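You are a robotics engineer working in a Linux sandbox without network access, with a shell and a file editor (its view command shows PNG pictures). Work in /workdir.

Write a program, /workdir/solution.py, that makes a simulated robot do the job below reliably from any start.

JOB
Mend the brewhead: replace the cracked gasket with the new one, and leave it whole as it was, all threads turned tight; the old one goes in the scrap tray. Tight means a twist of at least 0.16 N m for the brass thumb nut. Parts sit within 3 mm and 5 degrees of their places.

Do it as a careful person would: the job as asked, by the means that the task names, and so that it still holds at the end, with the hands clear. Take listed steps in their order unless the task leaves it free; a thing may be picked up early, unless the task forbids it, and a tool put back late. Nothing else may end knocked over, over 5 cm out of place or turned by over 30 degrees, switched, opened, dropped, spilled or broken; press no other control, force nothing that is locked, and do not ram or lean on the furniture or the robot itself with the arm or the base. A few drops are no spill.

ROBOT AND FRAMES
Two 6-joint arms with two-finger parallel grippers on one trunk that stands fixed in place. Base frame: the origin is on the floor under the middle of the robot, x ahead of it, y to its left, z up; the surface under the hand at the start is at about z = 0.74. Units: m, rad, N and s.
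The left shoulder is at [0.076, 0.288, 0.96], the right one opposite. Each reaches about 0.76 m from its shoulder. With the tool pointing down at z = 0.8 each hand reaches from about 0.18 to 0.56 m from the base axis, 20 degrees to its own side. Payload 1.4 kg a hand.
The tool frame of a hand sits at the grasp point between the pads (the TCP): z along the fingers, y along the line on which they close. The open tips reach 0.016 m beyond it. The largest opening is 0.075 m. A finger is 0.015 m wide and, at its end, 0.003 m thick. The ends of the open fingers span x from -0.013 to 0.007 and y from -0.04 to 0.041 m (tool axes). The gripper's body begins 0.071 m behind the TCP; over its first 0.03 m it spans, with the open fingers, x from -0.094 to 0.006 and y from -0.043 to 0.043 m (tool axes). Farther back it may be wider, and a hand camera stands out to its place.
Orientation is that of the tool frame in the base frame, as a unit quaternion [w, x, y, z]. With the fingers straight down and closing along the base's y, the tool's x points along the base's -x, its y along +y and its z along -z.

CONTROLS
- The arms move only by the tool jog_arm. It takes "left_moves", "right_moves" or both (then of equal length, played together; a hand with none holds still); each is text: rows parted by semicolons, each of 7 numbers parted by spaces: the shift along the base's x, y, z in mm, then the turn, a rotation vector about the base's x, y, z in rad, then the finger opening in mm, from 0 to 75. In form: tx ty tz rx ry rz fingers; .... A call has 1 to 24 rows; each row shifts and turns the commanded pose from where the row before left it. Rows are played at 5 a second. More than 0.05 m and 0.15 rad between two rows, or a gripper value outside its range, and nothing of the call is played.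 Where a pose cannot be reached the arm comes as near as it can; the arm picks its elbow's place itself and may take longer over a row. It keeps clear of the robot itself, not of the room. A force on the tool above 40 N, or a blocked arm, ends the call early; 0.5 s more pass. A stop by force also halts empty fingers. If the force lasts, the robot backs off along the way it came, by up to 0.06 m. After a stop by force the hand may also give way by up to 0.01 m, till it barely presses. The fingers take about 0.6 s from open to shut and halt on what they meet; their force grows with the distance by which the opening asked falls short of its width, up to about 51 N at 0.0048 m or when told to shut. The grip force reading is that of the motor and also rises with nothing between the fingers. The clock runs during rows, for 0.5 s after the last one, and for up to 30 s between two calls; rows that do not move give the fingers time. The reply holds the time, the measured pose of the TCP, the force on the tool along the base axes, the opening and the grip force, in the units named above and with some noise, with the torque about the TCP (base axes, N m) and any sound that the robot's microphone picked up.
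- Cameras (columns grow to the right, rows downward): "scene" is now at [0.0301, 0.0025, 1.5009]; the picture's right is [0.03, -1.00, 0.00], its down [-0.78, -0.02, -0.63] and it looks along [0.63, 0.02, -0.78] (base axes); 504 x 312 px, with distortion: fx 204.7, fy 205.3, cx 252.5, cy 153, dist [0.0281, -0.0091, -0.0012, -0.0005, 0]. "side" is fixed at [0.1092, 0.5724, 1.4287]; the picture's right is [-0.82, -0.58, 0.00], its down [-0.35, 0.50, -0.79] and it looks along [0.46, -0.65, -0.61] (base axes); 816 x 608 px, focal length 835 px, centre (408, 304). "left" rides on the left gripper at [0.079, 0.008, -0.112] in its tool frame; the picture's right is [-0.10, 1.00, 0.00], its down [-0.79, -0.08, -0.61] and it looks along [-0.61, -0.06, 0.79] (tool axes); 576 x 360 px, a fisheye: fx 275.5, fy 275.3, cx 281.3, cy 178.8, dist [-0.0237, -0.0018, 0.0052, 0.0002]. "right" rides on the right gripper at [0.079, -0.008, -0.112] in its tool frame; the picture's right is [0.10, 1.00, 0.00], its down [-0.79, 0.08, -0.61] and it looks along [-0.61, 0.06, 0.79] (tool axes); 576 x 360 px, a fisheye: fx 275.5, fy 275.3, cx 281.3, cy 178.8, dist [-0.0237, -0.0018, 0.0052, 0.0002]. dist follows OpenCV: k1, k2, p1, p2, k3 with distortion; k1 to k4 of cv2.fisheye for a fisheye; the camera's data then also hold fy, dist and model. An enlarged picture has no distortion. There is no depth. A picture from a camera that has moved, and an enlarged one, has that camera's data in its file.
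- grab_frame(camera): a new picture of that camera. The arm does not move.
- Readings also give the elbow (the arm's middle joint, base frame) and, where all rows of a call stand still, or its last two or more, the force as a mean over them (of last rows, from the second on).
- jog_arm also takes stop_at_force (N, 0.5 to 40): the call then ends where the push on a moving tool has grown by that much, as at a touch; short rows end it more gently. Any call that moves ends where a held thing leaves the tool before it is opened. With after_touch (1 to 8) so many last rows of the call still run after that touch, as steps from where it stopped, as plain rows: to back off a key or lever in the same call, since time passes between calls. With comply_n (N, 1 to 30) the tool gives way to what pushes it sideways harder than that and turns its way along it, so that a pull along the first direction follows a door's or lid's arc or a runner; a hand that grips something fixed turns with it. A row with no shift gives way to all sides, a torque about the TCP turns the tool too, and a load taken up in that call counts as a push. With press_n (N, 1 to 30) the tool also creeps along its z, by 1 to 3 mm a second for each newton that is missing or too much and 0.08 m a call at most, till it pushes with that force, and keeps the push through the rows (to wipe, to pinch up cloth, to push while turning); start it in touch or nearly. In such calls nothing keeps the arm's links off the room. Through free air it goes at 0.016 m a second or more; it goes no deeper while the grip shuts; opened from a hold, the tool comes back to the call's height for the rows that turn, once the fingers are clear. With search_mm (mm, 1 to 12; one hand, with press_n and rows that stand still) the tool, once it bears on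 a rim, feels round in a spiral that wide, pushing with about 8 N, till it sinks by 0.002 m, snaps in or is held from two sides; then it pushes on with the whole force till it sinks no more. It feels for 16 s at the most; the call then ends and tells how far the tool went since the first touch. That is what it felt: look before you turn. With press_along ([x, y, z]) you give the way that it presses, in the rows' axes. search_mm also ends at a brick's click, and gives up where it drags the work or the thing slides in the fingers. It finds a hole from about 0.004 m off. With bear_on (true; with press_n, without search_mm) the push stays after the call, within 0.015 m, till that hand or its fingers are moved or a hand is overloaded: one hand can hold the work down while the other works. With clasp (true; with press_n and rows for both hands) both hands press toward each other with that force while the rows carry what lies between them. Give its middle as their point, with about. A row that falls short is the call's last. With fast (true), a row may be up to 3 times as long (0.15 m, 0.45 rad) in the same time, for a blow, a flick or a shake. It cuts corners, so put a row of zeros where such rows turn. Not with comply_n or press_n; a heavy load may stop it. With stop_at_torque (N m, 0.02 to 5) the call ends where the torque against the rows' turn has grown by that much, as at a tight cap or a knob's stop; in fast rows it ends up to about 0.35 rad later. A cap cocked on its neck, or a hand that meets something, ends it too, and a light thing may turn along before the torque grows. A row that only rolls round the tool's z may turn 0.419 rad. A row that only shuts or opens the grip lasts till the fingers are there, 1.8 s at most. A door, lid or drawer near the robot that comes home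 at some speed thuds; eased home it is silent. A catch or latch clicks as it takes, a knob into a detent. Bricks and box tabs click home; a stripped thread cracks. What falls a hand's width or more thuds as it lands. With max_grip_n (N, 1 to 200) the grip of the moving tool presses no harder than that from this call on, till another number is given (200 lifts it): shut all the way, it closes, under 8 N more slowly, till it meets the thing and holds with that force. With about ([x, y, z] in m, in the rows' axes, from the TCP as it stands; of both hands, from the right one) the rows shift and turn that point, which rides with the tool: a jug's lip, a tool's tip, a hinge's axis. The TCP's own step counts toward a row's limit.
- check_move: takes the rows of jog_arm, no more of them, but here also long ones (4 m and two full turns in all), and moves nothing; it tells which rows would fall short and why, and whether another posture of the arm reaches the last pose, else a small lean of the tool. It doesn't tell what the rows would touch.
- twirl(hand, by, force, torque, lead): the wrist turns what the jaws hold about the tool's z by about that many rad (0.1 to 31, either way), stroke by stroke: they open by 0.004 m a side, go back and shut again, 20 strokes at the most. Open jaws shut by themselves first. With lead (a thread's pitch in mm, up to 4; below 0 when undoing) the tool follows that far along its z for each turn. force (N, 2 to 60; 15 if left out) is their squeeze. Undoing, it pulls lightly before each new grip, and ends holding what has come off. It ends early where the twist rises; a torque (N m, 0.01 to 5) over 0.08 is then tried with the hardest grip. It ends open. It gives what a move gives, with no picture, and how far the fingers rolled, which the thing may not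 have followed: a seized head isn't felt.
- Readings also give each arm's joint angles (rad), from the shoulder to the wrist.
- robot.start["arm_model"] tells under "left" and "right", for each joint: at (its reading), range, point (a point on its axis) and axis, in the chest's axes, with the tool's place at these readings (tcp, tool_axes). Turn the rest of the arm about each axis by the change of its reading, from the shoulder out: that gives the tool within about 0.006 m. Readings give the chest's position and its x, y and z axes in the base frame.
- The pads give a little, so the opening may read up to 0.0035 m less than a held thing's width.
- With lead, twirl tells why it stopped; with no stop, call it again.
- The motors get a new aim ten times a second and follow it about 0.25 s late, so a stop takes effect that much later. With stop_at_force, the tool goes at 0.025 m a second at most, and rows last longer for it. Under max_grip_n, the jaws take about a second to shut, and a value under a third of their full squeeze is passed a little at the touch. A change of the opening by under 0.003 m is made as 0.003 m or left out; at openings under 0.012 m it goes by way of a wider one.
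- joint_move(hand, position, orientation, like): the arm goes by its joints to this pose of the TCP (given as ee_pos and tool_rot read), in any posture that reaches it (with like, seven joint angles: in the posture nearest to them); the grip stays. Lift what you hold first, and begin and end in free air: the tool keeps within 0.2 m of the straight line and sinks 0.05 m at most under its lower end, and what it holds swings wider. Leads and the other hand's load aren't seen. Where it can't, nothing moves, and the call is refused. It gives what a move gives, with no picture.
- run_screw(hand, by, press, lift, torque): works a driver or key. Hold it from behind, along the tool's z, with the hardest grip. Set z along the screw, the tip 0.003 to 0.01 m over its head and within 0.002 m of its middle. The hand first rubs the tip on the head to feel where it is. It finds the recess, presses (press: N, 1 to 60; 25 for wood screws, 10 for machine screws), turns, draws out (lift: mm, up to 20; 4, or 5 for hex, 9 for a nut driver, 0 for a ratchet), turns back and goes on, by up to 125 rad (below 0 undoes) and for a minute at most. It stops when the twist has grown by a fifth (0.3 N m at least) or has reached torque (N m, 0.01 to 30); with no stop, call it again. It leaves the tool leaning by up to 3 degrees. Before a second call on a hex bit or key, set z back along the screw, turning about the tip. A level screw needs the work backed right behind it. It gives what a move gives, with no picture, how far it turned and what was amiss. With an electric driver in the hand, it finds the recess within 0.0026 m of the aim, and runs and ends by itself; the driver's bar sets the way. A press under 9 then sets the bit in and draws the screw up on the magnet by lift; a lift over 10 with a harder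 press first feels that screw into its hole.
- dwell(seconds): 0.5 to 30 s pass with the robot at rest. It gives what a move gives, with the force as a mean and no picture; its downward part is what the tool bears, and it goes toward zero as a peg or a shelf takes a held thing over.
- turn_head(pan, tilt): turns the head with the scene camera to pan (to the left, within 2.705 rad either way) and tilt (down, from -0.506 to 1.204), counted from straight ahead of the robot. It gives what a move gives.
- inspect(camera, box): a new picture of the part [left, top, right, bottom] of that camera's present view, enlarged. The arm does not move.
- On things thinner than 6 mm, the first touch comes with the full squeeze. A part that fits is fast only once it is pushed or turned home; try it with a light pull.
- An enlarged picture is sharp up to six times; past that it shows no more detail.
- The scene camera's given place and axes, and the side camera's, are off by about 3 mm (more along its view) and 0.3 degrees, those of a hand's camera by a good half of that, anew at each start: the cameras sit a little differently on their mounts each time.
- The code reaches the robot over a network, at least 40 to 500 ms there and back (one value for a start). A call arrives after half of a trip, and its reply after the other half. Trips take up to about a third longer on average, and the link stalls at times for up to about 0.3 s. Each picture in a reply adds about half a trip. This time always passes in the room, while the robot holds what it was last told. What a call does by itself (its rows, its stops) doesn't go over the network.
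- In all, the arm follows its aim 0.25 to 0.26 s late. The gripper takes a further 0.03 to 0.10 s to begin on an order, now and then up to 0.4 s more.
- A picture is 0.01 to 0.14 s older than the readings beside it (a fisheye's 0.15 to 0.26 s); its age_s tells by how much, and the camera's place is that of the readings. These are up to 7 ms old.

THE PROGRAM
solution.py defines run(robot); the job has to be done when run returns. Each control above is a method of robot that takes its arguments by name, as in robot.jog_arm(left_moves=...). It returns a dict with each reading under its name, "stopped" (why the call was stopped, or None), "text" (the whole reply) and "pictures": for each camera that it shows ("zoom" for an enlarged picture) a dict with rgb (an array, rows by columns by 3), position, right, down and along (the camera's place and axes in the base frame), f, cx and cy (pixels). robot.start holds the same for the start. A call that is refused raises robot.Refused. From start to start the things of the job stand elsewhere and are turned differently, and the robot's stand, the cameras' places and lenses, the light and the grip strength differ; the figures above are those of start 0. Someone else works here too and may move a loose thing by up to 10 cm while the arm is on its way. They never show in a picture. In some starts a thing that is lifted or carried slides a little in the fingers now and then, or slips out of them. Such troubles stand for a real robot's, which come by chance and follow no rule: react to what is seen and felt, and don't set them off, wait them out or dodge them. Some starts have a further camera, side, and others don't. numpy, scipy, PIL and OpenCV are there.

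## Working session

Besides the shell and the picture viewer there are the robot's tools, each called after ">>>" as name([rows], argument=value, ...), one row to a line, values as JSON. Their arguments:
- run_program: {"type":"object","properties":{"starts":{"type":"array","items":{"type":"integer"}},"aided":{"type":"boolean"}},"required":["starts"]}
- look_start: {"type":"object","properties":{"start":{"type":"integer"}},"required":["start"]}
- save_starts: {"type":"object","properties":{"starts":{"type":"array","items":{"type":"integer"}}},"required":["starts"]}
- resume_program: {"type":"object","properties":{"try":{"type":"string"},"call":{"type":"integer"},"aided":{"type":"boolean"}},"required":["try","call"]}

Start 0 reads:
time_s: 0.0
left_ee_pos: [0.2513, 0.1118, 1.0317]
left_tool_rot: [0.009, 0.001, 1.0, -0.011]
left_force: [0.7, 0.5, -0.2]
left_ft_torque: [-0.02, -0.01, 0.03]
left_width: 0.0751
left_grip_force: 0.1
left_joint angles: [0.672, 0.105, 0.0, 1.506, 1.503, 1.566, 0.67]
left_elbow: [0.0968, 0.27, 1.223]
right_ee_pos: [0.2592, -0.0853, 0.994]
right_tool_rot: [0.0, -0.002, 1.0, -0.002]
right_force: [-0.5, -0.1, -0.1]
right_ft_torque: [0.0, 0.01, -0.01]
right_width: 0.0751
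right_grip_force: 0.0
right_joint angles: [0.724, 0.204, 0.0, 1.546, 1.395, 1.574, 0.721]
right_elbow: [0.1151, -0.2509, 1.219]
chest position: [0.0, 0.0001, 0.9601]
chest axes: [[1.0, 0.0, 0.0], [0.0, 1.0, 0.0], [0.0, 0.0, 1.0]]
head pan, tilt: [0.031, 0.888]
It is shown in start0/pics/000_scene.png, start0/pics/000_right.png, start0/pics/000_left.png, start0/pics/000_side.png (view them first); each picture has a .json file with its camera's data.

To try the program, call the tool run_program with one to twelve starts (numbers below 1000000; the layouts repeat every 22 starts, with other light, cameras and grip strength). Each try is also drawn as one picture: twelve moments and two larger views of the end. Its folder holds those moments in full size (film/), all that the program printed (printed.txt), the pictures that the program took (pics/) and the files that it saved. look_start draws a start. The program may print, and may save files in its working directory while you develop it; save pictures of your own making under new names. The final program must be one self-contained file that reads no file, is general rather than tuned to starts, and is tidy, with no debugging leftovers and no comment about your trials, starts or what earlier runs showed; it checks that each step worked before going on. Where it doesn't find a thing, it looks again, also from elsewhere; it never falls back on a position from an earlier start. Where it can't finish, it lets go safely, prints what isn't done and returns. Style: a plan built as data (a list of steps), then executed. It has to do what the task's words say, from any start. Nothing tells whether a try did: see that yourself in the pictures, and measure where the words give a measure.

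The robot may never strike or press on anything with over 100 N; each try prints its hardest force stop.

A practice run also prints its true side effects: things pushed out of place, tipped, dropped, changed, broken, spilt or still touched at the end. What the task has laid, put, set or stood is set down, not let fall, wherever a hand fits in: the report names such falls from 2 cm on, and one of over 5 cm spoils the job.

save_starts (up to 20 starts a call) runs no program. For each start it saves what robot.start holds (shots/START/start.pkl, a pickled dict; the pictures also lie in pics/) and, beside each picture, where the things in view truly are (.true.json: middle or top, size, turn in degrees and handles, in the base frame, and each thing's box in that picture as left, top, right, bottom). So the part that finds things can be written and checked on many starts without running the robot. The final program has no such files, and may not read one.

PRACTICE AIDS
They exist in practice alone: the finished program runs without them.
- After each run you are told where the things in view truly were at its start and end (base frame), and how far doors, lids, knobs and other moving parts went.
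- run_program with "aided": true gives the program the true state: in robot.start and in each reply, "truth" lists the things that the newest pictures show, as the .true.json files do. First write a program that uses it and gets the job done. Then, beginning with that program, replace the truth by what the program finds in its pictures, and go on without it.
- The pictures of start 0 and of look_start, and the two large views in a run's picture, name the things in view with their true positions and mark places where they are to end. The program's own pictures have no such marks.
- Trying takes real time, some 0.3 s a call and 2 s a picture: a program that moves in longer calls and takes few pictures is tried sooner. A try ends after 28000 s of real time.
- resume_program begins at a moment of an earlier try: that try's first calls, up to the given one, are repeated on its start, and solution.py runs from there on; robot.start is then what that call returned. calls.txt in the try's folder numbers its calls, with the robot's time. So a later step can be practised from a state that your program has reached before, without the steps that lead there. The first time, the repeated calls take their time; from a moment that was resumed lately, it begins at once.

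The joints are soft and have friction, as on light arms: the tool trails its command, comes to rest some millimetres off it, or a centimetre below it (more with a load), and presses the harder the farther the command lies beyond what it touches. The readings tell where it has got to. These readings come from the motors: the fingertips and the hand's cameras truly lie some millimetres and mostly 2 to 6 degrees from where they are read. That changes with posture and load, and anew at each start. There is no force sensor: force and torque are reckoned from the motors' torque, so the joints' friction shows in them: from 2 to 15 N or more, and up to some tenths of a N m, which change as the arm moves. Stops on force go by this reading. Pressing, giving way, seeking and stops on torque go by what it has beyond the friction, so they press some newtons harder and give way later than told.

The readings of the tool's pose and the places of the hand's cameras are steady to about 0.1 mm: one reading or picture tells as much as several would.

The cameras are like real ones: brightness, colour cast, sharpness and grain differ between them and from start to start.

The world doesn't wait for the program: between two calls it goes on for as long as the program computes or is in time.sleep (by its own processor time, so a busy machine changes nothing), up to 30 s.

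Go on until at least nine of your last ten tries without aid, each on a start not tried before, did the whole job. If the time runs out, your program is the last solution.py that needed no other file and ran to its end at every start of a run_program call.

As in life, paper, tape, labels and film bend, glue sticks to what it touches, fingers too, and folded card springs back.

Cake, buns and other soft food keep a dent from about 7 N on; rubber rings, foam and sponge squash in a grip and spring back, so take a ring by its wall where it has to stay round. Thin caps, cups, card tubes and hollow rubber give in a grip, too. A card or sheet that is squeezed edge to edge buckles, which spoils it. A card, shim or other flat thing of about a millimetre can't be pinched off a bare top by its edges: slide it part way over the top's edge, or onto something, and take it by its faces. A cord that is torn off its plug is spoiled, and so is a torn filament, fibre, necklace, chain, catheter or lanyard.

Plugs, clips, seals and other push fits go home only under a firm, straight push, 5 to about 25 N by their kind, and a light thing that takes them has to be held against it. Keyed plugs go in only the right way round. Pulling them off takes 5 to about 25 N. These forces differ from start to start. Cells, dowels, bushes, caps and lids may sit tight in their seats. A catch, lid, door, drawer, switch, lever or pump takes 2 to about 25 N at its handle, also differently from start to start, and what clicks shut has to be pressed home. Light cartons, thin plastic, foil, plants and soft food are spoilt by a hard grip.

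```bash
cd /workdir && ls -laR . | head -50 && cat start0/pics/*.json && nproc && python3 -c "import cv2, numpy, scipy; print(cv2.__version__, numpy.__version__, scipy.__version__)"; python3 --version
```

```text
.:
total 16
drwxr-xr-x  4 agent agent 4096 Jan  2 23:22 .
drwxr-xr-x 22 root  root  4096 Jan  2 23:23 ..
drwxr-xr-x  2 agent agent 4096 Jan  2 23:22 pics
drwxr-xr-x  3 agent agent 4096 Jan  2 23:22 start0

./pics:
total 8
drwxr-xr-x 2 agent agent 4096 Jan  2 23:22 .
drwxr-xr-x 4 agent agent 4096 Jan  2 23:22 ..

./start0:
total 12
drwxr-xr-x 3 agent agent 4096 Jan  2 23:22 .
drwxr-xr-x 4 agent agent 4096 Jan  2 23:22 ..
drwxr-xr-x 2 agent agent 4096 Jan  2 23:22 pics

./start0/pics:
total 1436
drwxr-xr-x 2 agent agent   4096 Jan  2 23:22 .
drwxr-xr-x 3 agent agent   4096 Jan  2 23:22 ..
-rw-r--r-- 1 agent agent    276 Jan  1  1970 000_left.json
-rw-r--r-- 1 agent agent 242167 Jan  1  1970 000_left.png
-rw-r--r-- 1 agent agent    277 Jan  1  1970 000_right.json
-rw-r--r-- 1 agent agent 287374 Jan  1  1970 000_right.png
-rw-r--r-- 1 agent agent    278 Jan  1  1970 000_scene.json
-rw-r--r-- 1 agent agent 239649 Jan  1  1970 000_scene.png
-rw-r--r-- 1 agent agent    198 Jan  1  1970 000_side.json
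-rw-r--r-- 1 agent agent 663850 Jan  1  1970 000_side.png
{"position": [0.1715, 0.1225, 1.1422], "right": [0.1001, 0.9947, -0.0195], "down": [0.7756, -0.0657, 0.6278], "along": [0.6233, -0.078, -0.7782], "f": 275.5, "cx": 281.3, "cy": 178.8, "fy": 275.3, "dist": [-0.0237, -0.0018, 0.0052, 0.0002], "model": "fisheye", "age_s": 0.168}{"position": [0.1805, -0.0926, 1.1057], "right": [-0.1001, 0.9949, -0.0035], "down": [0.7864, 0.0814, 0.6124], "along": [0.6096, 0.0585, -0.7906], "f": 275.5, "cx": 281.3, "cy": 178.8, "fy": 275.3, "dist": [-0.0237, -0.0018, 0.0052, 0.0002], "model": "fisheye", "age_s": 0.251}{"position": [0.0301, 0.0025, 1.5009], "right": [0.0321, -0.9995, 0.0], "down": [-0.7761, -0.0249, -0.6301], "along": [0.6298, 0.0202, -0.7765], "f": 204.7, "cx": 252.5, "cy": 153.0, "fy": 205.3, "dist": [0.0281, -0.0091, -0.0012, -0.0005, 0], "model": "radial", "age_s": 0.038}{"position": [0.1092, 0.5724, 1.4287], "right": [-0.8166, -0.5771, 0.0], "down": [-0.3502, 0.4955, -0.7949], "along": [0.4587, -0.6491, -0.6068], "f": 835.2, "cx": 408.0, "cy": 304.0, "age_s": 0.03}2
4.12.0 2.3.5 1.16.1
Python 3.13.15
```

View /workdir/start0/pics/000_scene.png

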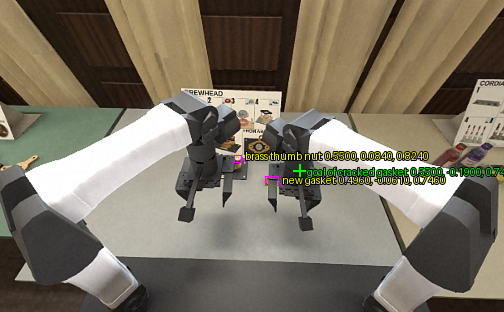

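View /workdir/start0/pics/000_right.png

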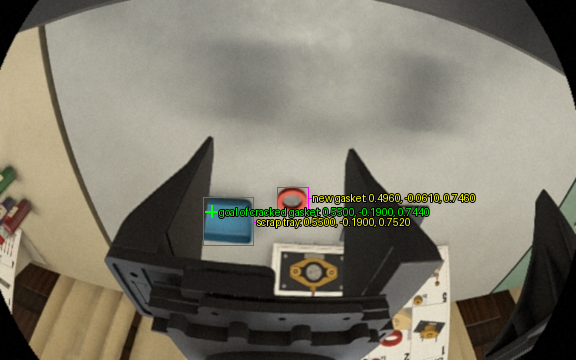

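View /workdir/start0/pics/000_left.png

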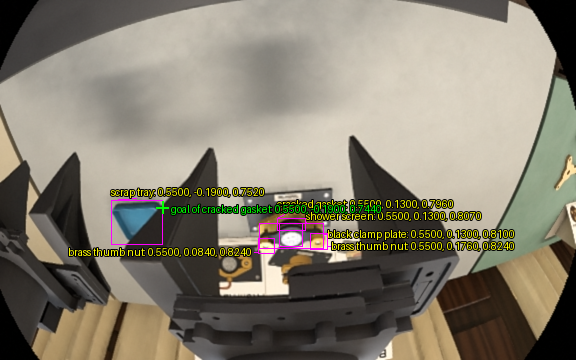

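View /workdir/start0/pics/000_side.png

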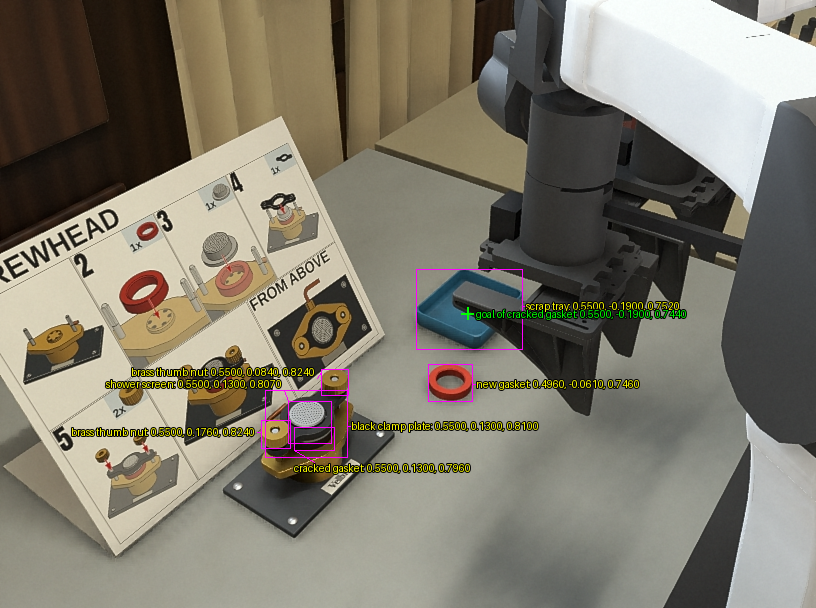

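>>> save_starts(starts=[0,1,2,3,4,5,6,7,8,9,10,11])

```text
shots/0: start.pkl, pics/000_scene.true.json, pics/000_right.true.json, pics/000_left.true.json, pics/000_side.true.json
shots/1: start.pkl, pics/000_scene.true.json, pics/000_right.true.json, pics/000_left.true.json, pics/000_side.true.json
shots/2: start.pkl, pics/000_scene.true.json, pics/000_right.true.json, pics/000_left.true.json, pics/000_side.true.json
shots/3: start.pkl, pics/000_scene.true.json, pics/000_right.true.json, pics/000_left.true.json, pics/000_side.true.json
shots/4: start.pkl, pics/000_scene.true.json, pics/000_right.true.json, pics/000_left.true.json, pics/000_side.true.json
shots/5: start.pkl, pics/000_scene.true.json, pics/000_right.true.json, pics/000_left.true.json, pics/000_side.true.json
shots/6: start.pkl, pics/000_scene.true.json, pics/000_right.true.json, pics/000_left.true.json, pics/000_side.true.json
shots/7: start.pkl, pics/000_scene.true.json, pics/000_right.true.json, pics/000_left.true.json, pics/000_side.true.json
shots/8: start.pkl, pics/000_scene.true.json, pics/000_right.true.json, pics/000_left.true.json, pics/000_side.true.json
shots/9: start.pkl, pics/000_scene.true.json, pics/000_right.true.json, pics/000_left.true.json, pics/000_side.true.json
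shots/10: start.pkl, pics/000_scene.true.json, pics/000_right.true.json, pics/000_left.true.json, pics/000_side.true.json
shots/11: start.pkl, pics/000_scene.true.json, pics/000_right.true.json, pics/000_left.true.json, pics/000_side.true.json
```

```bash
cd /workdir && ls shots/0 shots/0/pics && cat shots/0/pics/000_side.true.json; echo; python3 -c "
import pickle
d=pickle.load(open('shots/0/start.pkl','rb'))
for k,v in d.items():
    if k!='pictures': print(k, repr(v))
for k,v in d['pictures'].items():
    print(k,{a:(b if a!='rgb' else b.shape) for a,b in v.items()})
"
for i in 0 1 2 3 4 5 6 7 8 9 10 11; do echo == $i; python3 -c "
import json,glob
seen={}
for f in sorted(glob.glob('shots/$i/pics/*.true.json')):
    d=json.load(open(f))
    for t in (d if isinstance(d,list) else d.get('things',[])):
        t=dict(t); t.pop('box',None)
        seen[json.dumps(t)]=1
for k in sorted(seen): print(k)
"; done
```

```text
shots/0:
pics
start.pkl

shots/0/pics:
000_left.json
000_left.png
000_left.true.json
000_right.json
000_right.png
000_right.true.json
000_scene.json
000_scene.png
000_scene.true.json
000_side.json
000_side.png
000_side.true.json
{"time_s": 0.0, "things": [{"name": "new gasket", "centre": [0.496, -0.061, 0.746], "size": [0.052, 0.052, 0.012], "yaw": -95.0, "tilt": 0, "foot_top_z": [0.74, 0.752], "box": [428, 364, 472, 401]}, {"name": "shower screen", "centre": [0.55, 0.13, 0.807], "size": [0.052, 0.052, 0.022], "yaw": -90.0, "tilt": 0, "foot_top_z": [0.796, 0.818], "box": [288, 401, 331, 443]}, {"name": "black clamp plate", "centre": [0.55, 0.13, 0.81], "size": [0.116, 0.056, 0.009], "yaw": -90.0, "tilt": 0, "foot_top_z": [0.806, 0.815], "box": [265, 390, 347, 457]}, {"name": "brass thumb nut", "centre": [0.55, 0.176, 0.824], "size": [0.028, 0.028, 0.017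], "yaw": -90.0, "tilt": 0, "foot_top_z": [0.815, 0.832], "box": [261, 420, 290, 448]}, {"name": "brass thumb nut", "centre": [0.55, 0.084, 0.824], "size": [0.028, 0.028, 0.017], "yaw": -90.0, "tilt": 0, "foot_top_z": [0.815, 0.832], "box": [321, 369, 348, 395]}, {"name": "cracked gasket", "centre": [0.55, 0.13, 0.796], "size": [0.052, 0.052, 0.012], "yaw": -90.0, "tilt": 0, "foot_top_z": [0.79, 0.802], "box": [294, 427, 334, 450]}, {"name": "scrap tray", "top": [0.55, -0.19, 0.744], "size": [0.112, 0.092], "yaw": -90.0}, {"name": "scrap tray", "centre": [0.55, -0.19, 0.752], "size": [0.12, 0.1, 0.025], "yaw": -90.0, "tilt": 0, "foot_top_z": [0.74, 0.765], "box": [416, 269, 522, 349]}]}
stopped None
text 'time_s: 0.0\nleft_ee_pos: [0.2513, 0.1118, 1.0317]\nleft_tool_rot: [0.009, 0.001, 1.0, -0.011]\nleft_force: [0.7, 0.5, -0.2]\nleft_ft_torque: [-0.02, -0.01, 0.03]\nleft_width: 0.0751\nleft_grip_force: 0.1\nleft_joint angles: [0.672, 0.105, 0.0, 1.506, 1.503, 1.566, 0.67]\nleft_elbow: [0.0968, 0.27, 1.223]\nright_ee_pos: [0.2592, -0.0853, 0.994]\nright_tool_rot: [0.0, -0.002, 1.0, -0.002]\nright_force: [-0.5, -0.1, -0.1]\nright_ft_torque: [0.0, 0.01, -0.01]\nright_width: 0.0751\nright_grip_force: 0.0\nright_joint angles: [0.724, 0.204, 0.0, 1.546, 1.395, 1.574, 0.721]\nright_elbow: [0.1151, -0.2509, 1.219]\nchest position: [0.0, 0.0001, 0.9601]\nchest axes: [[1.0, 0.0, 0.0], [0.0, 1.0, 0.0], [0.0, 0.0, 1.0]]\nhead pan, tilt: [0.031, 0.888]'
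time_s 0.0
left_ee_pos [0.2513, 0.1118, 1.0317]
left_tool_rot [0.009, 0.001, 1.0, -0.011]
left_force [0.7, 0.5, -0.2]
left_ft_torque [-0.02, -0.01, 0.03]
left_width 0.0751
left_grip_force 0.1
left_joint angles [0.672, 0.105, 0.0, 1.506, 1.503, 1.566, 0.67]
left_elbow [0.0968, 0.27, 1.223]
right_ee_pos [0.2592, -0.0853, 0.994]
right_tool_rot [0.0, -0.002, 1.0, -0.002]
right_force [-0.5, -0.1, -0.1]
right_ft_torque [0.0, 0.01, -0.01]
right_width 0.0751
right_grip_force 0.0
right_joint angles [0.724, 0.204, 0.0, 1.546, 1.395, 1.574, 0.721]
right_elbow [0.1151, -0.2509, 1.219]
chest position [0.0, 0.0001, 0.9601]
chest axes [[1.0, 0.0, 0.0], [0.0, 1.0, 0.0], [0.0, 0.0, 1.0]]
head pan, tilt [0.031, 0.888]
arm_model {'left': {'at': [0.67178, 0.10507, 0.0, 1.50587, 1.50343, 1.56486, 0.67003], 'range': [[-2.58309, 3.01942], [-1.53589, 2.05949], [0.0, 0.0], [0.03491, 3.05433], [-1.53589, 1.53589], [0.03491, 3.10669], [-2.05949, 2.05949]], 'point': [[0.06, 0.3, -0.0409], [0.0756, 0.2875, 0.0], [0.0756, 0.2875, 0.0], [0.0973, 0.2703, 0.2625], [0.2908, 0.1164, 0.3127], [0.3233, 0.0906, 0.2398], [0.293, 0.1144, 0.2034]], 'axis': [[0.0, 0.0, -1.0], [0.6224, 0.7827, 0.0], [0.0, 0.0, 0.0], [0.6224, 0.7827, 0.0], [0.6224, 0.7827, 0.0], [0.7824, -0.6222, 0.0272], [-0.0176, 0.0216, 0.9996]], 'slides': [False, False, False, False, False, False, False], 'tcp': [0.2513, 0.1117, 0.0717], 'tool_axes': [[-0.9998, 0.0017, -0.0176], [0.002, 0.9998, -0.0216], [0.0176, -0.0216, -0.9996]]}, 'right': {'at': [0.72484, 0.20333, 0.0, 1.54566, 1.39504, 1.57359, 0.72152], 'range': [[-2.58309, 3.01942], [-1.53589, 2.05949], [0.0, 0.0], [0.03491, 3.05433], [-1.53589, 1.53589], [0.03491, 3.10669], [-2.05949, 2.05949]], 'point': [[0.06, -0.3, -0.0409], [0.075, -0.2867, 0.0], [0.075, -0.2867, 0.0], [0.1149, -0.2514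, 0.2586], [0.3034, -0.0845, 0.2742], [0.3328, -0.0584, 0.2001], [0.3032, -0.0847, 0.1649]], 'axis': [[0.0, 0.0, 1.0], [-0.663, 0.7487, 0.0], [0.0, 0.0, 0.0], [-0.663, 0.7487, 0.0], [-0.663, 0.7487, 0.0], [-0.7487, -0.663, 0.0024], [0.0001, -0.0038, -1.0]], 'slides': [False, False, False, False, False, False, False], 'tcp': [0.2593, -0.0854, 0.0339], 'tool_axes': [[-1.0, -0.0032, -0.0001], [-0.0032, 1.0, -0.0038], [0.0001, -0.0038, -1.0]]}}
scene {'position': array([0.0301, 0.0025, 1.5009]), 'right': array([ 0.0321, -0.9995,  0.    ]), 'down': array([-0.7761, -0.0249, -0.6301]), 'along': array([ 0.6298,  0.0202, -0.7765]), 'f': 204.7, 'cx': 252.5, 'cy': 153.0, 'fy': 205.3, 'dist': array([ 0.0281, -0.0091, -0.0012, -0.0005,  0.    ]), 'model': 'radial', 'age_s': 0.038, 'rgb': (312, 504, 3)}
right {'position': array([ 0.1805, -0.0926,  1.1057]), 'right': array([-0.1001,  0.9949, -0.0035]), 'down': array([0.7864, 0.0814, 0.6124]), 'along': array([ 0.6096,  0.0585, -0.7906]), 'f': 275.5, 'cx': 281.3, 'cy': 178.8, 'fy': 275.3, 'dist': array([-0.0237, -0.0018,  0.0052,  0.0002]), 'model': 'fisheye', 'age_s': 0.251, 'rgb': (360, 576, 3)}
left {'position': array([0.1715, 0.1225, 1.1422]), 'right': array([ 0.1001,  0.9947, -0.0195]), 'down': array([ 0.7756, -0.0657,  0.6278]), 'along': array([ 0.6233, -0.078 , -0.7782]), 'f': 275.5, 'cx': 281.3, 'cy': 178.8, 'fy': 275.3, 'dist': array([-0.0237, -0.0018,  0.0052,  0.0002]), 'model': 'fisheye', 'age_s': 0.168, 'rgb': (360, 576, 3)}
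side {'position': array([0.1092, 0.5724, 1.4287]), 'right': array([-0.8166, -0.5771,  0.    ]), 'down': array([-0.3502,  0.4955, -0.7949]), 'along': array([ 0.4587, -0.6491, -0.6068]), 'f': 835.2, 'cx': 408.0, 'cy': 304.0, 'age_s': 0.03, 'rgb': (608, 816, 3)}
== 0
{"name": "black clamp plate", "centre": [0.55, 0.13, 0.81], "size": [0.116, 0.056, 0.009], "yaw": -90.0, "tilt": 0, "foot_top_z": [0.806, 0.815]}
{"name": "brass thumb nut", "centre": [0.55, 0.084, 0.824], "size": [0.028, 0.028, 0.017], "yaw": -90.0, "tilt": 0, "foot_top_z": [0.815, 0.832]}
{"name": "brass thumb nut", "centre": [0.55, 0.176, 0.824], "size": [0.028, 0.028, 0.017], "yaw": -90.0, "tilt": 0, "foot_top_z": [0.815, 0.832]}
{"name": "cracked gasket", "centre": [0.55, 0.13, 0.796], "size": [0.052, 0.052, 0.012], "yaw": -90.0, "tilt": 0, "foot_top_z": [0.79, 0.802]}
{"name": "new gasket", "centre": [0.496, -0.061, 0.746], "size": [0.052, 0.052, 0.012], "yaw": -95.0, "tilt": 0, "foot_top_z": [0.74, 0.752]}
{"name": "scrap tray", "centre": [0.55, -0.19, 0.752], "size": [0.12, 0.1, 0.025], "yaw": -90.0, "tilt": 0, "foot_top_z": [0.74, 0.765]}
{"name": "scrap tray", "top": [0.55, -0.19, 0.744], "size": [0.112, 0.092], "yaw": -90.0}
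{"name": "shower screen", "centre": [0.55, 0.13, 0.807], "size": [0.052, 0.052, 0.022], "yaw": -90.0, "tilt": 0, "foot_top_z": [0.796, 0.818]}
== 1
{"name": "black clamp plate", "centre": [0.55, 0.13, 0.81], "size": [0.116, 0.056, 0.009], "yaw": -90.0, "tilt": 0, "foot_top_z": [0.806, 0.815]}
{"name": "brass thumb nut", "centre": [0.55, 0.084, 0.824], "size": [0.028, 0.028, 0.017], "yaw": -90.0, "tilt": 0, "foot_top_z": [0.815, 0.832]}
{"name": "brass thumb nut", "centre": [0.55, 0.176, 0.824], "size": [0.028, 0.028, 0.017], "yaw": -90.0, "tilt": 0, "foot_top_z": [0.815, 0.832]}
{"name": "cracked gasket", "centre": [0.55, 0.13, 0.796], "size": [0.052, 0.052, 0.012], "yaw": -90.0, "tilt": 0, "foot_top_z": [0.79, 0.802]}
{"name": "new gasket", "centre": [0.498, -0.03, 0.746], "size": [0.052, 0.052, 0.012], "yaw": -80.0, "tilt": 0, "foot_top_z": [0.74, 0.752]}
{"name": "scrap tray", "centre": [0.55, -0.19, 0.752], "size": [0.12, 0.1, 0.025], "yaw": -90.0, "tilt": 0, "foot_top_z": [0.74, 0.765]}
{"name": "scrap tray", "top": [0.55, -0.19, 0.744], "size": [0.112, 0.092], "yaw": -90.0}
{"name": "shower screen", "centre": [0.55, 0.13, 0.807], "size": [0.052, 0.052, 0.022], "yaw": -90.0, "tilt": 0, "foot_top_z": [0.796, 0.818]}
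== 2
{"name": "black clamp plate", "centre": [0.55, 0.13, 0.81], "size": [0.116, 0.056, 0.009], "yaw": -90.0, "tilt": 0, "foot_top_z": [0.806, 0.815]}
{"name": "brass thumb nut", "centre": [0.55, 0.084, 0.824], "size": [0.028, 0.028, 0.017], "yaw": -90.0, "tilt": 0, "foot_top_z": [0.815, 0.832]}
{"name": "brass thumb nut", "centre": [0.55, 0.176, 0.824], "size": [0.028, 0.028, 0.017], "yaw": -90.0, "tilt": 0, "foot_top_z": [0.815, 0.832]}
{"name": "cracked gasket", "centre": [0.55, 0.13, 0.796], "size": [0.052, 0.052, 0.012], "yaw": -90.0, "tilt": 0, "foot_top_z": [0.79, 0.802]}
{"name": "new gasket", "centre": [0.477, -0.054, 0.746], "size": [0.052, 0.052, 0.012], "yaw": -84.0, "tilt": 0, "foot_top_z": [0.74, 0.752]}
{"name": "scrap tray", "centre": [0.55, -0.19, 0.752], "size": [0.12, 0.1, 0.025], "yaw": -90.0, "tilt": 0, "foot_top_z": [0.74, 0.765]}
{"name": "scrap tray", "top": [0.55, -0.19, 0.744], "size": [0.112, 0.092], "yaw": -90.0}
{"name": "shower screen", "centre": [0.55, 0.13, 0.807], "size": [0.052, 0.052, 0.022], "yaw": -90.0, "tilt": 0, "foot_top_z": [0.796, 0.818]}
== 3
{"name": "black clamp plate", "centre": [0.55, 0.13, 0.81], "size": [0.116, 0.056, 0.009], "yaw": -90.0, "tilt": 0, "foot_top_z": [0.806, 0.815]}
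{"name": "brass thumb nut", "centre": [0.55, 0.084, 0.824], "size": [0.028, 0.028, 0.017], "yaw": -90.0, "tilt": 0, "foot_top_z": [0.815, 0.832]}
{"name": "brass thumb nut", "centre": [0.55, 0.176, 0.824], "size": [0.028, 0.028, 0.017], "yaw": -90.0, "tilt": 0, "foot_top_z": [0.815, 0.832]}
{"name": "cracked gasket", "centre": [0.55, 0.13, 0.796], "size": [0.052, 0.052, 0.012], "yaw": -90.0, "tilt": 0, "foot_top_z": [0.79, 0.802]}
{"name": "new gasket", "centre": [0.457, -0.047, 0.746], "size": [0.052, 0.052, 0.012], "yaw": -113.0, "tilt": 0, "foot_top_z": [0.74, 0.752]}
{"name": "scrap tray", "centre": [0.55, -0.19, 0.752], "size": [0.12, 0.1, 0.025], "yaw": -90.0, "tilt": 0, "foot_top_z": [0.74, 0.765]}
{"name": "scrap tray", "top": [0.55, -0.19, 0.744], "size": [0.112, 0.092], "yaw": -90.0}
{"name": "shower screen", "centre": [0.55, 0.13, 0.807], "size": [0.052, 0.052, 0.022], "yaw": -90.0, "tilt": 0, "foot_top_z": [0.796, 0.818]}
== 4
{"name": "black clamp plate", "centre": [0.55, 0.13, 0.81], "size": [0.116, 0.056, 0.009], "yaw": -90.0, "tilt": 0, "foot_top_z": [0.806, 0.815]}
{"name": "brass thumb nut", "centre": [0.55, 0.084, 0.824], "size": [0.028, 0.028, 0.017], "yaw": -90.0, "tilt": 0, "foot_top_z": [0.815, 0.832]}
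{"name": "brass thumb nut", "centre": [0.55, 0.176, 0.824], "size": [0.028, 0.028, 0.017], "yaw": -90.0, "tilt": 0, "foot_top_z": [0.815, 0.832]}
{"name": "cracked gasket", "centre": [0.55, 0.13, 0.796], "size": [0.052, 0.052, 0.012], "yaw": -90.0, "tilt": 0, "foot_top_z": [0.79, 0.802]}
{"name": "leaflet", "centre": [0.751, 0.237, 0.873], "size": [0.42, 0.193, 0.265], "yaw": -77.0, "tilt": 0, "foot_top_z": [0.74, 1.005]}
{"name": "new gasket", "centre": [0.479, -0.057, 0.746], "size": [0.052, 0.052, 0.012], "yaw": -81.0, "tilt": 0, "foot_top_z": [0.74, 0.752]}
{"name": "scrap tray", "centre": [0.55, -0.19, 0.752], "size": [0.12, 0.1, 0.025], "yaw": -90.0, "tilt": 0, "foot_top_z": [0.74, 0.765]}
{"name": "scrap tray", "top": [0.55, -0.19, 0.744], "size": [0.112, 0.092], "yaw": -90.0}
{"name": "shower screen", "centre": [0.55, 0.13, 0.807], "size": [0.052, 0.052, 0.022], "yaw": -90.0, "tilt": 0, "foot_top_z": [0.796, 0.818]}
== 5
{"name": "black clamp plate", "centre": [0.55, 0.13, 0.81], "size": [0.116, 0.056, 0.009], "yaw": -90.0, "tilt": 0, "foot_top_z": [0.806, 0.815]}
{"name": "brass thumb nut", "centre": [0.55, 0.084, 0.824], "size": [0.028, 0.028, 0.017], "yaw": -90.0, "tilt": 0, "foot_top_z": [0.815, 0.832]}
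{"name": "brass thumb nut", "centre": [0.55, 0.176, 0.824], "size": [0.028, 0.028, 0.017], "yaw": -90.0, "tilt": 0, "foot_top_z": [0.815, 0.832]}
{"name": "cracked gasket", "centre": [0.55, 0.13, 0.796], "size": [0.052, 0.052, 0.012], "yaw": -90.0, "tilt": 0, "foot_top_z": [0.79, 0.802]}
{"name": "new gasket", "centre": [0.484, -0.087, 0.746], "size": [0.052, 0.052, 0.012], "yaw": -85.0, "tilt": 0, "foot_top_z": [0.74, 0.752]}
{"name": "scrap tray", "centre": [0.55, -0.19, 0.752], "size": [0.12, 0.1, 0.025], "yaw": -90.0, "tilt": 0, "foot_top_z": [0.74, 0.765]}
{"name": "scrap tray", "top": [0.55, -0.19, 0.744], "size": [0.112, 0.092], "yaw": -90.0}
{"name": "shower screen", "centre": [0.55, 0.13, 0.807], "size": [0.052, 0.052, 0.022], "yaw": -90.0, "tilt": 0, "foot_top_z": [0.796, 0.818]}
== 6
{"name": "black clamp plate", "centre": [0.55, 0.13, 0.81], "size": [0.116, 0.056, 0.009], "yaw": -90.0, "tilt": 0, "foot_top_z": [0.806, 0.815]}
{"name": "brass thumb nut", "centre": [0.55, 0.084, 0.824], "size": [0.028, 0.028, 0.017], "yaw": -90.0, "tilt": 0, "foot_top_z": [0.815, 0.832]}
{"name": "brass thumb nut", "centre": [0.55, 0.176, 0.824], "size": [0.028, 0.028, 0.017], "yaw": -90.0, "tilt": 0, "foot_top_z": [0.815, 0.832]}
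{"name": "cracked gasket", "centre": [0.55, 0.13, 0.796], "size": [0.052, 0.052, 0.012], "yaw": -90.0, "tilt": 0, "foot_top_z": [0.79, 0.802]}
{"name": "new gasket", "centre": [0.502, -0.051, 0.746], "size": [0.052, 0.052, 0.012], "yaw": -111.0, "tilt": 0, "foot_top_z": [0.74, 0.752]}
{"name": "scrap tray", "centre": [0.55, -0.19, 0.752], "size": [0.12, 0.1, 0.025], "yaw": -90.0, "tilt": 0, "foot_top_z": [0.74, 0.765]}
{"name": "scrap tray", "top": [0.55, -0.19, 0.744], "size": [0.112, 0.092], "yaw": -90.0}
{"name": "shower screen", "centre": [0.55, 0.13, 0.807], "size": [0.052, 0.052, 0.022], "yaw": -90.0, "tilt": 0, "foot_top_z": [0.796, 0.818]}
== 7
{"name": "black clamp plate", "centre": [0.55, 0.13, 0.81], "size": [0.116, 0.056, 0.009], "yaw": -90.0, "tilt": 0, "foot_top_z": [0.806, 0.815]}
{"name": "brass thumb nut", "centre": [0.55, 0.084, 0.824], "size": [0.028, 0.028, 0.017], "yaw": -90.0, "tilt": 0, "foot_top_z": [0.815, 0.832]}
{"name": "brass thumb nut", "centre": [0.55, 0.176, 0.824], "size": [0.028, 0.028, 0.017], "yaw": -90.0, "tilt": 0, "foot_top_z": [0.815, 0.832]}
{"name": "cracked gasket", "centre": [0.55, 0.13, 0.796], "size": [0.052, 0.052, 0.012], "yaw": -90.0, "tilt": 0, "foot_top_z": [0.79, 0.802]}
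{"name": "new gasket", "centre": [0.453, -0.023, 0.746], "size": [0.052, 0.052, 0.012], "yaw": -98.0, "tilt": 0, "foot_top_z": [0.74, 0.752]}
{"name": "scrap tray", "centre": [0.55, -0.19, 0.752], "size": [0.12, 0.1, 0.025], "yaw": -90.0, "tilt": 0, "foot_top_z": [0.74, 0.765]}
{"name": "scrap tray", "top": [0.55, -0.19, 0.744], "size": [0.112, 0.092], "yaw": -90.0}
{"name": "shower screen", "centre": [0.55, 0.13, 0.807], "size": [0.052, 0.052, 0.022], "yaw": -90.0, "tilt": 0, "foot_top_z": [0.796, 0.818]}
== 8
{"name": "black clamp plate", "centre": [0.55, 0.13, 0.81], "size": [0.116, 0.056, 0.009], "yaw": -90.0, "tilt": 0, "foot_top_z": [0.806, 0.815]}
{"name": "brass thumb nut", "centre": [0.55, 0.084, 0.824], "size": [0.028, 0.028, 0.017], "yaw": -90.0, "tilt": 0, "foot_top_z": [0.815, 0.832]}
{"name": "brass thumb nut", "centre": [0.55, 0.176, 0.824], "size": [0.028, 0.028, 0.017], "yaw": -90.0, "tilt": 0, "foot_top_z": [0.815, 0.832]}
{"name": "cracked gasket", "centre": [0.55, 0.13, 0.796], "size": [0.052, 0.052, 0.012], "yaw": -90.0, "tilt": 0, "foot_top_z": [0.79, 0.802]}
{"name": "new gasket", "centre": [0.459, -0.066, 0.746], "size": [0.052, 0.052, 0.012], "yaw": -76.0, "tilt": 0, "foot_top_z": [0.74, 0.752]}
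{"name": "scrap tray", "centre": [0.55, -0.19, 0.752], "size": [0.12, 0.1, 0.025], "yaw": -90.0, "tilt": 0, "foot_top_z": [0.74, 0.765]}
{"name": "scrap tray", "top": [0.55, -0.19, 0.744], "size": [0.112, 0.092], "yaw": -90.0}
{"name": "shower screen", "centre": [0.55, 0.13, 0.807], "size": [0.052, 0.052, 0.022], "yaw": -90.0, "tilt": 0, "foot_top_z": [0.796, 0.818]}
== 9
{"name": "black clamp plate", "centre": [0.55, 0.13, 0.81], "size": [0.116, 0.056, 0.009], "yaw": -90.0, "tilt": 0, "foot_top_z": [0.806, 0.815]}
{"name": "brass thumb nut", "centre": [0.55, 0.084, 0.824], "size": [0.028, 0.028, 0.017], "yaw": -90.0, "tilt": 0, "foot_top_z": [0.815, 0.832]}
{"name": "brass thumb nut", "centre": [0.55, 0.176, 0.824], "size": [0.028, 0.028, 0.017], "yaw": -90.0, "tilt": 0, "foot_top_z": [0.815, 0.832]}
{"name": "cracked gasket", "centre": [0.55, 0.13, 0.796], "size": [0.052, 0.052, 0.012], "yaw": -90.0, "tilt": 0, "foot_top_z": [0.79, 0.802]}
{"name": "new gasket", "centre": [0.484, -0.006, 0.746], "size": [0.052, 0.052, 0.012], "yaw": -54.0, "tilt": 0, "foot_top_z": [0.74, 0.752]}
{"name": "scrap tray", "centre": [0.55, -0.19, 0.752], "size": [0.12, 0.1, 0.025], "yaw": -90.0, "tilt": 0, "foot_top_z": [0.74, 0.765]}
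{"name": "scrap tray", "top": [0.55, -0.19, 0.744], "size": [0.112, 0.092], "yaw": -90.0}
{"name": "shower screen", "centre": [0.55, 0.13, 0.807], "size": [0.052, 0.052, 0.022], "yaw": -90.0, "tilt": 0, "foot_top_z": [0.796, 0.818]}
== 10
{"name": "black clamp plate", "centre": [0.55, 0.13, 0.81], "size": [0.116, 0.056, 0.009], "yaw": -90.0, "tilt": 0, "foot_top_z": [0.806, 0.815]}
{"name": "brass thumb nut", "centre": [0.55, 0.084, 0.824], "size": [0.028, 0.028, 0.017], "yaw": -90.0, "tilt": 0, "foot_top_z": [0.815, 0.832]}
{"name": "brass thumb nut", "centre": [0.55, 0.176, 0.824], "size": [0.028, 0.028, 0.017], "yaw": -90.0, "tilt": 0, "foot_top_z": [0.815, 0.832]}
{"name": "cracked gasket", "centre": [0.55, 0.13, 0.796], "size": [0.052, 0.052, 0.012], "yaw": -90.0, "tilt": 0, "foot_top_z": [0.79, 0.802]}
{"name": "new gasket", "centre": [0.501, -0.033, 0.746], "size": [0.052, 0.052, 0.012], "yaw": -66.0, "tilt": 0, "foot_top_z": [0.74, 0.752]}
{"name": "scrap tray", "centre": [0.55, -0.19, 0.752], "size": [0.12, 0.1, 0.025], "yaw": -90.0, "tilt": 0, "foot_top_z": [0.74, 0.765]}
{"name": "scrap tray", "top": [0.55, -0.19, 0.744], "size": [0.112, 0.092], "yaw": -90.0}
{"name": "shower screen", "centre": [0.55, 0.13, 0.807], "size": [0.052, 0.052, 0.022], "yaw": -90.0, "tilt": 0, "foot_top_z": [0.796, 0.818]}
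== 11
{"name": "black clamp plate", "centre": [0.55, 0.13, 0.81], "size": [0.116, 0.056, 0.009], "yaw": -90.0, "tilt": 0, "foot_top_z": [0.806, 0.815]}
{"name": "brass thumb nut", "centre": [0.55, 0.084, 0.824], "size": [0.028, 0.028, 0.017], "yaw": -90.0, "tilt": 0, "foot_top_z": [0.815, 0.832]}
{"name": "brass thumb nut", "centre": [0.55, 0.176, 0.824], "size": [0.028, 0.028, 0.017], "yaw": -90.0, "tilt": 0, "foot_top_z": [0.815, 0.832]}
{"name": "cracked gasket", "centre": [0.55, 0.13, 0.796], "size": [0.052, 0.052, 0.012], "yaw": -90.0, "tilt": 0, "foot_top_z": [0.79, 0.802]}
{"name": "new gasket", "centre": [0.461, -0.012, 0.746], "size": [0.052, 0.052, 0.012], "yaw": -54.0, "tilt": 0, "foot_top_z": [0.74, 0.752]}
{"name": "scrap tray", "centre": [0.55, -0.19, 0.752], "size": [0.12, 0.1, 0.025], "yaw": -90.0, "tilt": 0, "foot_top_z": [0.74, 0.765]}
{"name": "scrap tray", "top": [0.55, -0.19, 0.744], "size": [0.112, 0.092], "yaw": -90.0}
{"name": "shower screen", "centre": [0.55, 0.13, 0.807], "size": [0.052, 0.052, 0.022], "yaw": -90.0, "tilt": 0, "foot_top_z": [0.796, 0.818]}
```

```bash
cd /workdir && python3 -c "
import pickle, numpy as np, cv2
from PIL import Image
ims=[]
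for i in range(12):
    d=pickle.load(open(f'shots/{i}/start.pkl','rb'))
    print(i, d['left_ee_pos'], d['left_tool_rot'], d['right_ee_pos'], d['chest position'], d['head pan, tilt'], list(d['pictures']), {k:(v['f'],v['rgb'].shape) for k,v in d['pictures'].items()}, d['pictures']['side']['position'])
    ims.append(cv2.resize(d['pictures']['side']['rgb'],(544,405),interpolation=cv2.INTER_AREA))
Image.fromarray(np.vstack([np.hstack(ims[r*3:r*3+3]) for r in range(4)])).save('pics/side_all.png')
ims=[]
for i in range(12):
    d=pickle.load(open(f'shots/{i}/start.pkl','rb'))
    ims.append(d['pictures']['left']['rgb'])
Image.fromarray(np.vstack([np.hstack(ims[r*3:r*3+3]) for r in range(4)])).save('pics/left_all.png')
d=pickle.load(open(f'shots/0/start.pkl','rb'))
Image.fromarray(d['pictures']['side']['rgb'][110:560,0:420]).resize((1260,1350),Image.LANCZOS).save('pics/z.png')
"
```

```text
0 [0.2513, 0.1118, 1.0317] [0.009, 0.001, 1.0, -0.011] [0.2592, -0.0853, 0.994] [0.0, 0.0001, 0.9601] [0.031, 0.888] ['scene', 'right', 'left', 'side'] {'scene': (204.7, (312, 504, 3)), 'right': (275.5, (360, 576, 3)), 'left': (275.5, (360, 576, 3)), 'side': (835.2, (608, 816, 3))} [0.1092 0.5724 1.4287]
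1 [0.325, 0.2248, 0.9945] [0.004, 0.0, 1.0, -0.003] [0.2662, -0.0619, 0.9942] [-0.0001, 0.0001, 0.9602] [0.089, 0.974] ['scene', 'right', 'left', 'side'] {'scene': (213.6, (312, 504, 3)), 'right': (275.5, (360, 576, 3)), 'left': (275.5, (360, 576, 3)), 'side': (777.5, (608, 816, 3))} [ 0.2127 -0.4871  1.5164]
2 [0.3245, 0.2246, 0.9946] [-0.001, 0.0, 1.0, 0.001] [0.2645, -0.0693, 0.9946] [-0.0001, 0.0, 0.9601] [0.192, 0.874] ['scene', 'right', 'left', 'side'] {'scene': (201.2, (312, 504, 3)), 'right': (275.5, (360, 576, 3)), 'left': (275.5, (360, 576, 3)), 'side': (814.1, (608, 816, 3))} [ 0.187  -0.4546  1.5368]
3 [0.2433, 0.4836, 0.993] [0.001, -0.002, 1.0, 0.008] [0.3132, -0.1151, 0.9947] [-0.0, -0.0, 0.96] [0.108, 0.913] ['scene', 'right', 'left', 'side'] {'scene': (208.3, (312, 504, 3)), 'right': (275.5, (360, 576, 3)), 'left': (275.5, (360, 576, 3)), 'side': (622.2, (608, 816, 3))} [0.1173 0.6238 1.5892]
4 [0.3297, 0.2165, 0.9947] [0.0, 0.0, 1.0, -0.003] [0.2529, -0.1013, 1.0191] [-0.0001, 0.0001, 0.9599] [0.007, 0.864] ['scene', 'right', 'left', 'side'] {'scene': (192.6, (312, 504, 3)), 'right': (275.5, (360, 576, 3)), 'left': (275.5, (360, 576, 3)), 'side': (708.2, (608, 816, 3))} [ 0.2933 -0.5946  1.4352]
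5 [0.2963, 0.153, 0.9945] [0.0, 0.002, 1.0, 0.002] [0.2568, -0.0931, 0.9942] [-0.0001, 0.0, 0.9601] [0.099, 0.97] ['scene', 'right', 'left', 'side'] {'scene': (224.9, (312, 504, 3)), 'right': (275.5, (360, 576, 3)), 'left': (275.5, (360, 576, 3)), 'side': (835.2, (608, 816, 3))} [ 0.0847 -0.6496  1.8178]
6 [0.2772, 0.1873, 1.0222] [0.0, -0.001, 1.0, 0.002] [0.2636, -0.0716, 0.9948] [0.0, 0.0, 0.9599] [-0.019, 0.942] ['scene', 'right', 'left', 'side'] {'scene': (235.4, (312, 504, 3)), 'right': (275.5, (360, 576, 3)), 'left': (275.5, (360, 576, 3)), 'side': (679.8, (608, 816, 3))} [ 0.444  -0.6838  1.3205]
7 [0.2871, 0.1708, 1.0162] [0.001, 0.002, 1.0, 0.001] [0.2642, -0.0799, 1.0268] [0.0002, -0.0001, 0.96] [-0.007, 0.969] ['scene', 'right', 'left', 'side'] {'scene': (223.2, (312, 504, 3)), 'right': (275.5, (360, 576, 3)), 'left': (275.5, (360, 576, 3)), 'side': (767.2, (608, 816, 3))} [ 0.2888 -0.4702  1.5965]
8 [0.2811, 0.1814, 1.0189] [0.004, 0.0, 1.0, -0.005] [0.3111, -0.118, 0.9944] [0.0, 0.0, 0.96] [0.105, 0.984] ['scene', 'right', 'left', 'side'] {'scene': (202.6, (312, 504, 3)), 'right': (275.5, (360, 576, 3)), 'left': (275.5, (360, 576, 3)), 'side': (765.6, (608, 816, 3))} [ 0.2218 -0.6331  1.4229]
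9 [0.241, 0.4848, 0.9938] [-0.001, -0.001, 1.0, 0.007] [0.2659, -0.0589, 0.9947] [0.0002, 0.0, 0.96] [0.129, 0.89] ['scene', 'right', 'left', 'side'] {'scene': (195.1, (312, 504, 3)), 'right': (275.5, (360, 576, 3)), 'left': (275.5, (360, 576, 3)), 'side': (835.2, (608, 816, 3))} [ 0.0698 -0.7745  1.7125]
10 [0.3285, 0.2197, 0.9945] [0.001, 0.0, 1.0, 0.001] [0.2586, -0.0867, 0.9946] [0.0, -0.0, 0.96] [-0.127, 0.972] ['scene', 'right', 'left', 'side'] {'scene': (193.7, (312, 504, 3)), 'right': (275.5, (360, 576, 3)), 'left': (275.5, (360, 576, 3)), 'side': (767.9, (608, 816, 3))} [ 0.1833 -0.4546  1.4956]
11 [0.2831, 0.1725, 0.9946] [-0.009, 0.001, 1.0, 0.003] [0.2615, -0.0788, 0.9944] [0.0001, -0.0001, 0.96] [-0.229, 0.833] ['scene', 'right', 'left', 'side'] {'scene': (247.3, (312, 504, 3)), 'right': (275.5, (360, 576, 3)), 'left': (275.5, (360, 576, 3)), 'side': (782.1, (608, 816, 3))} [ 0.1235 -0.5704  1.3976]
```

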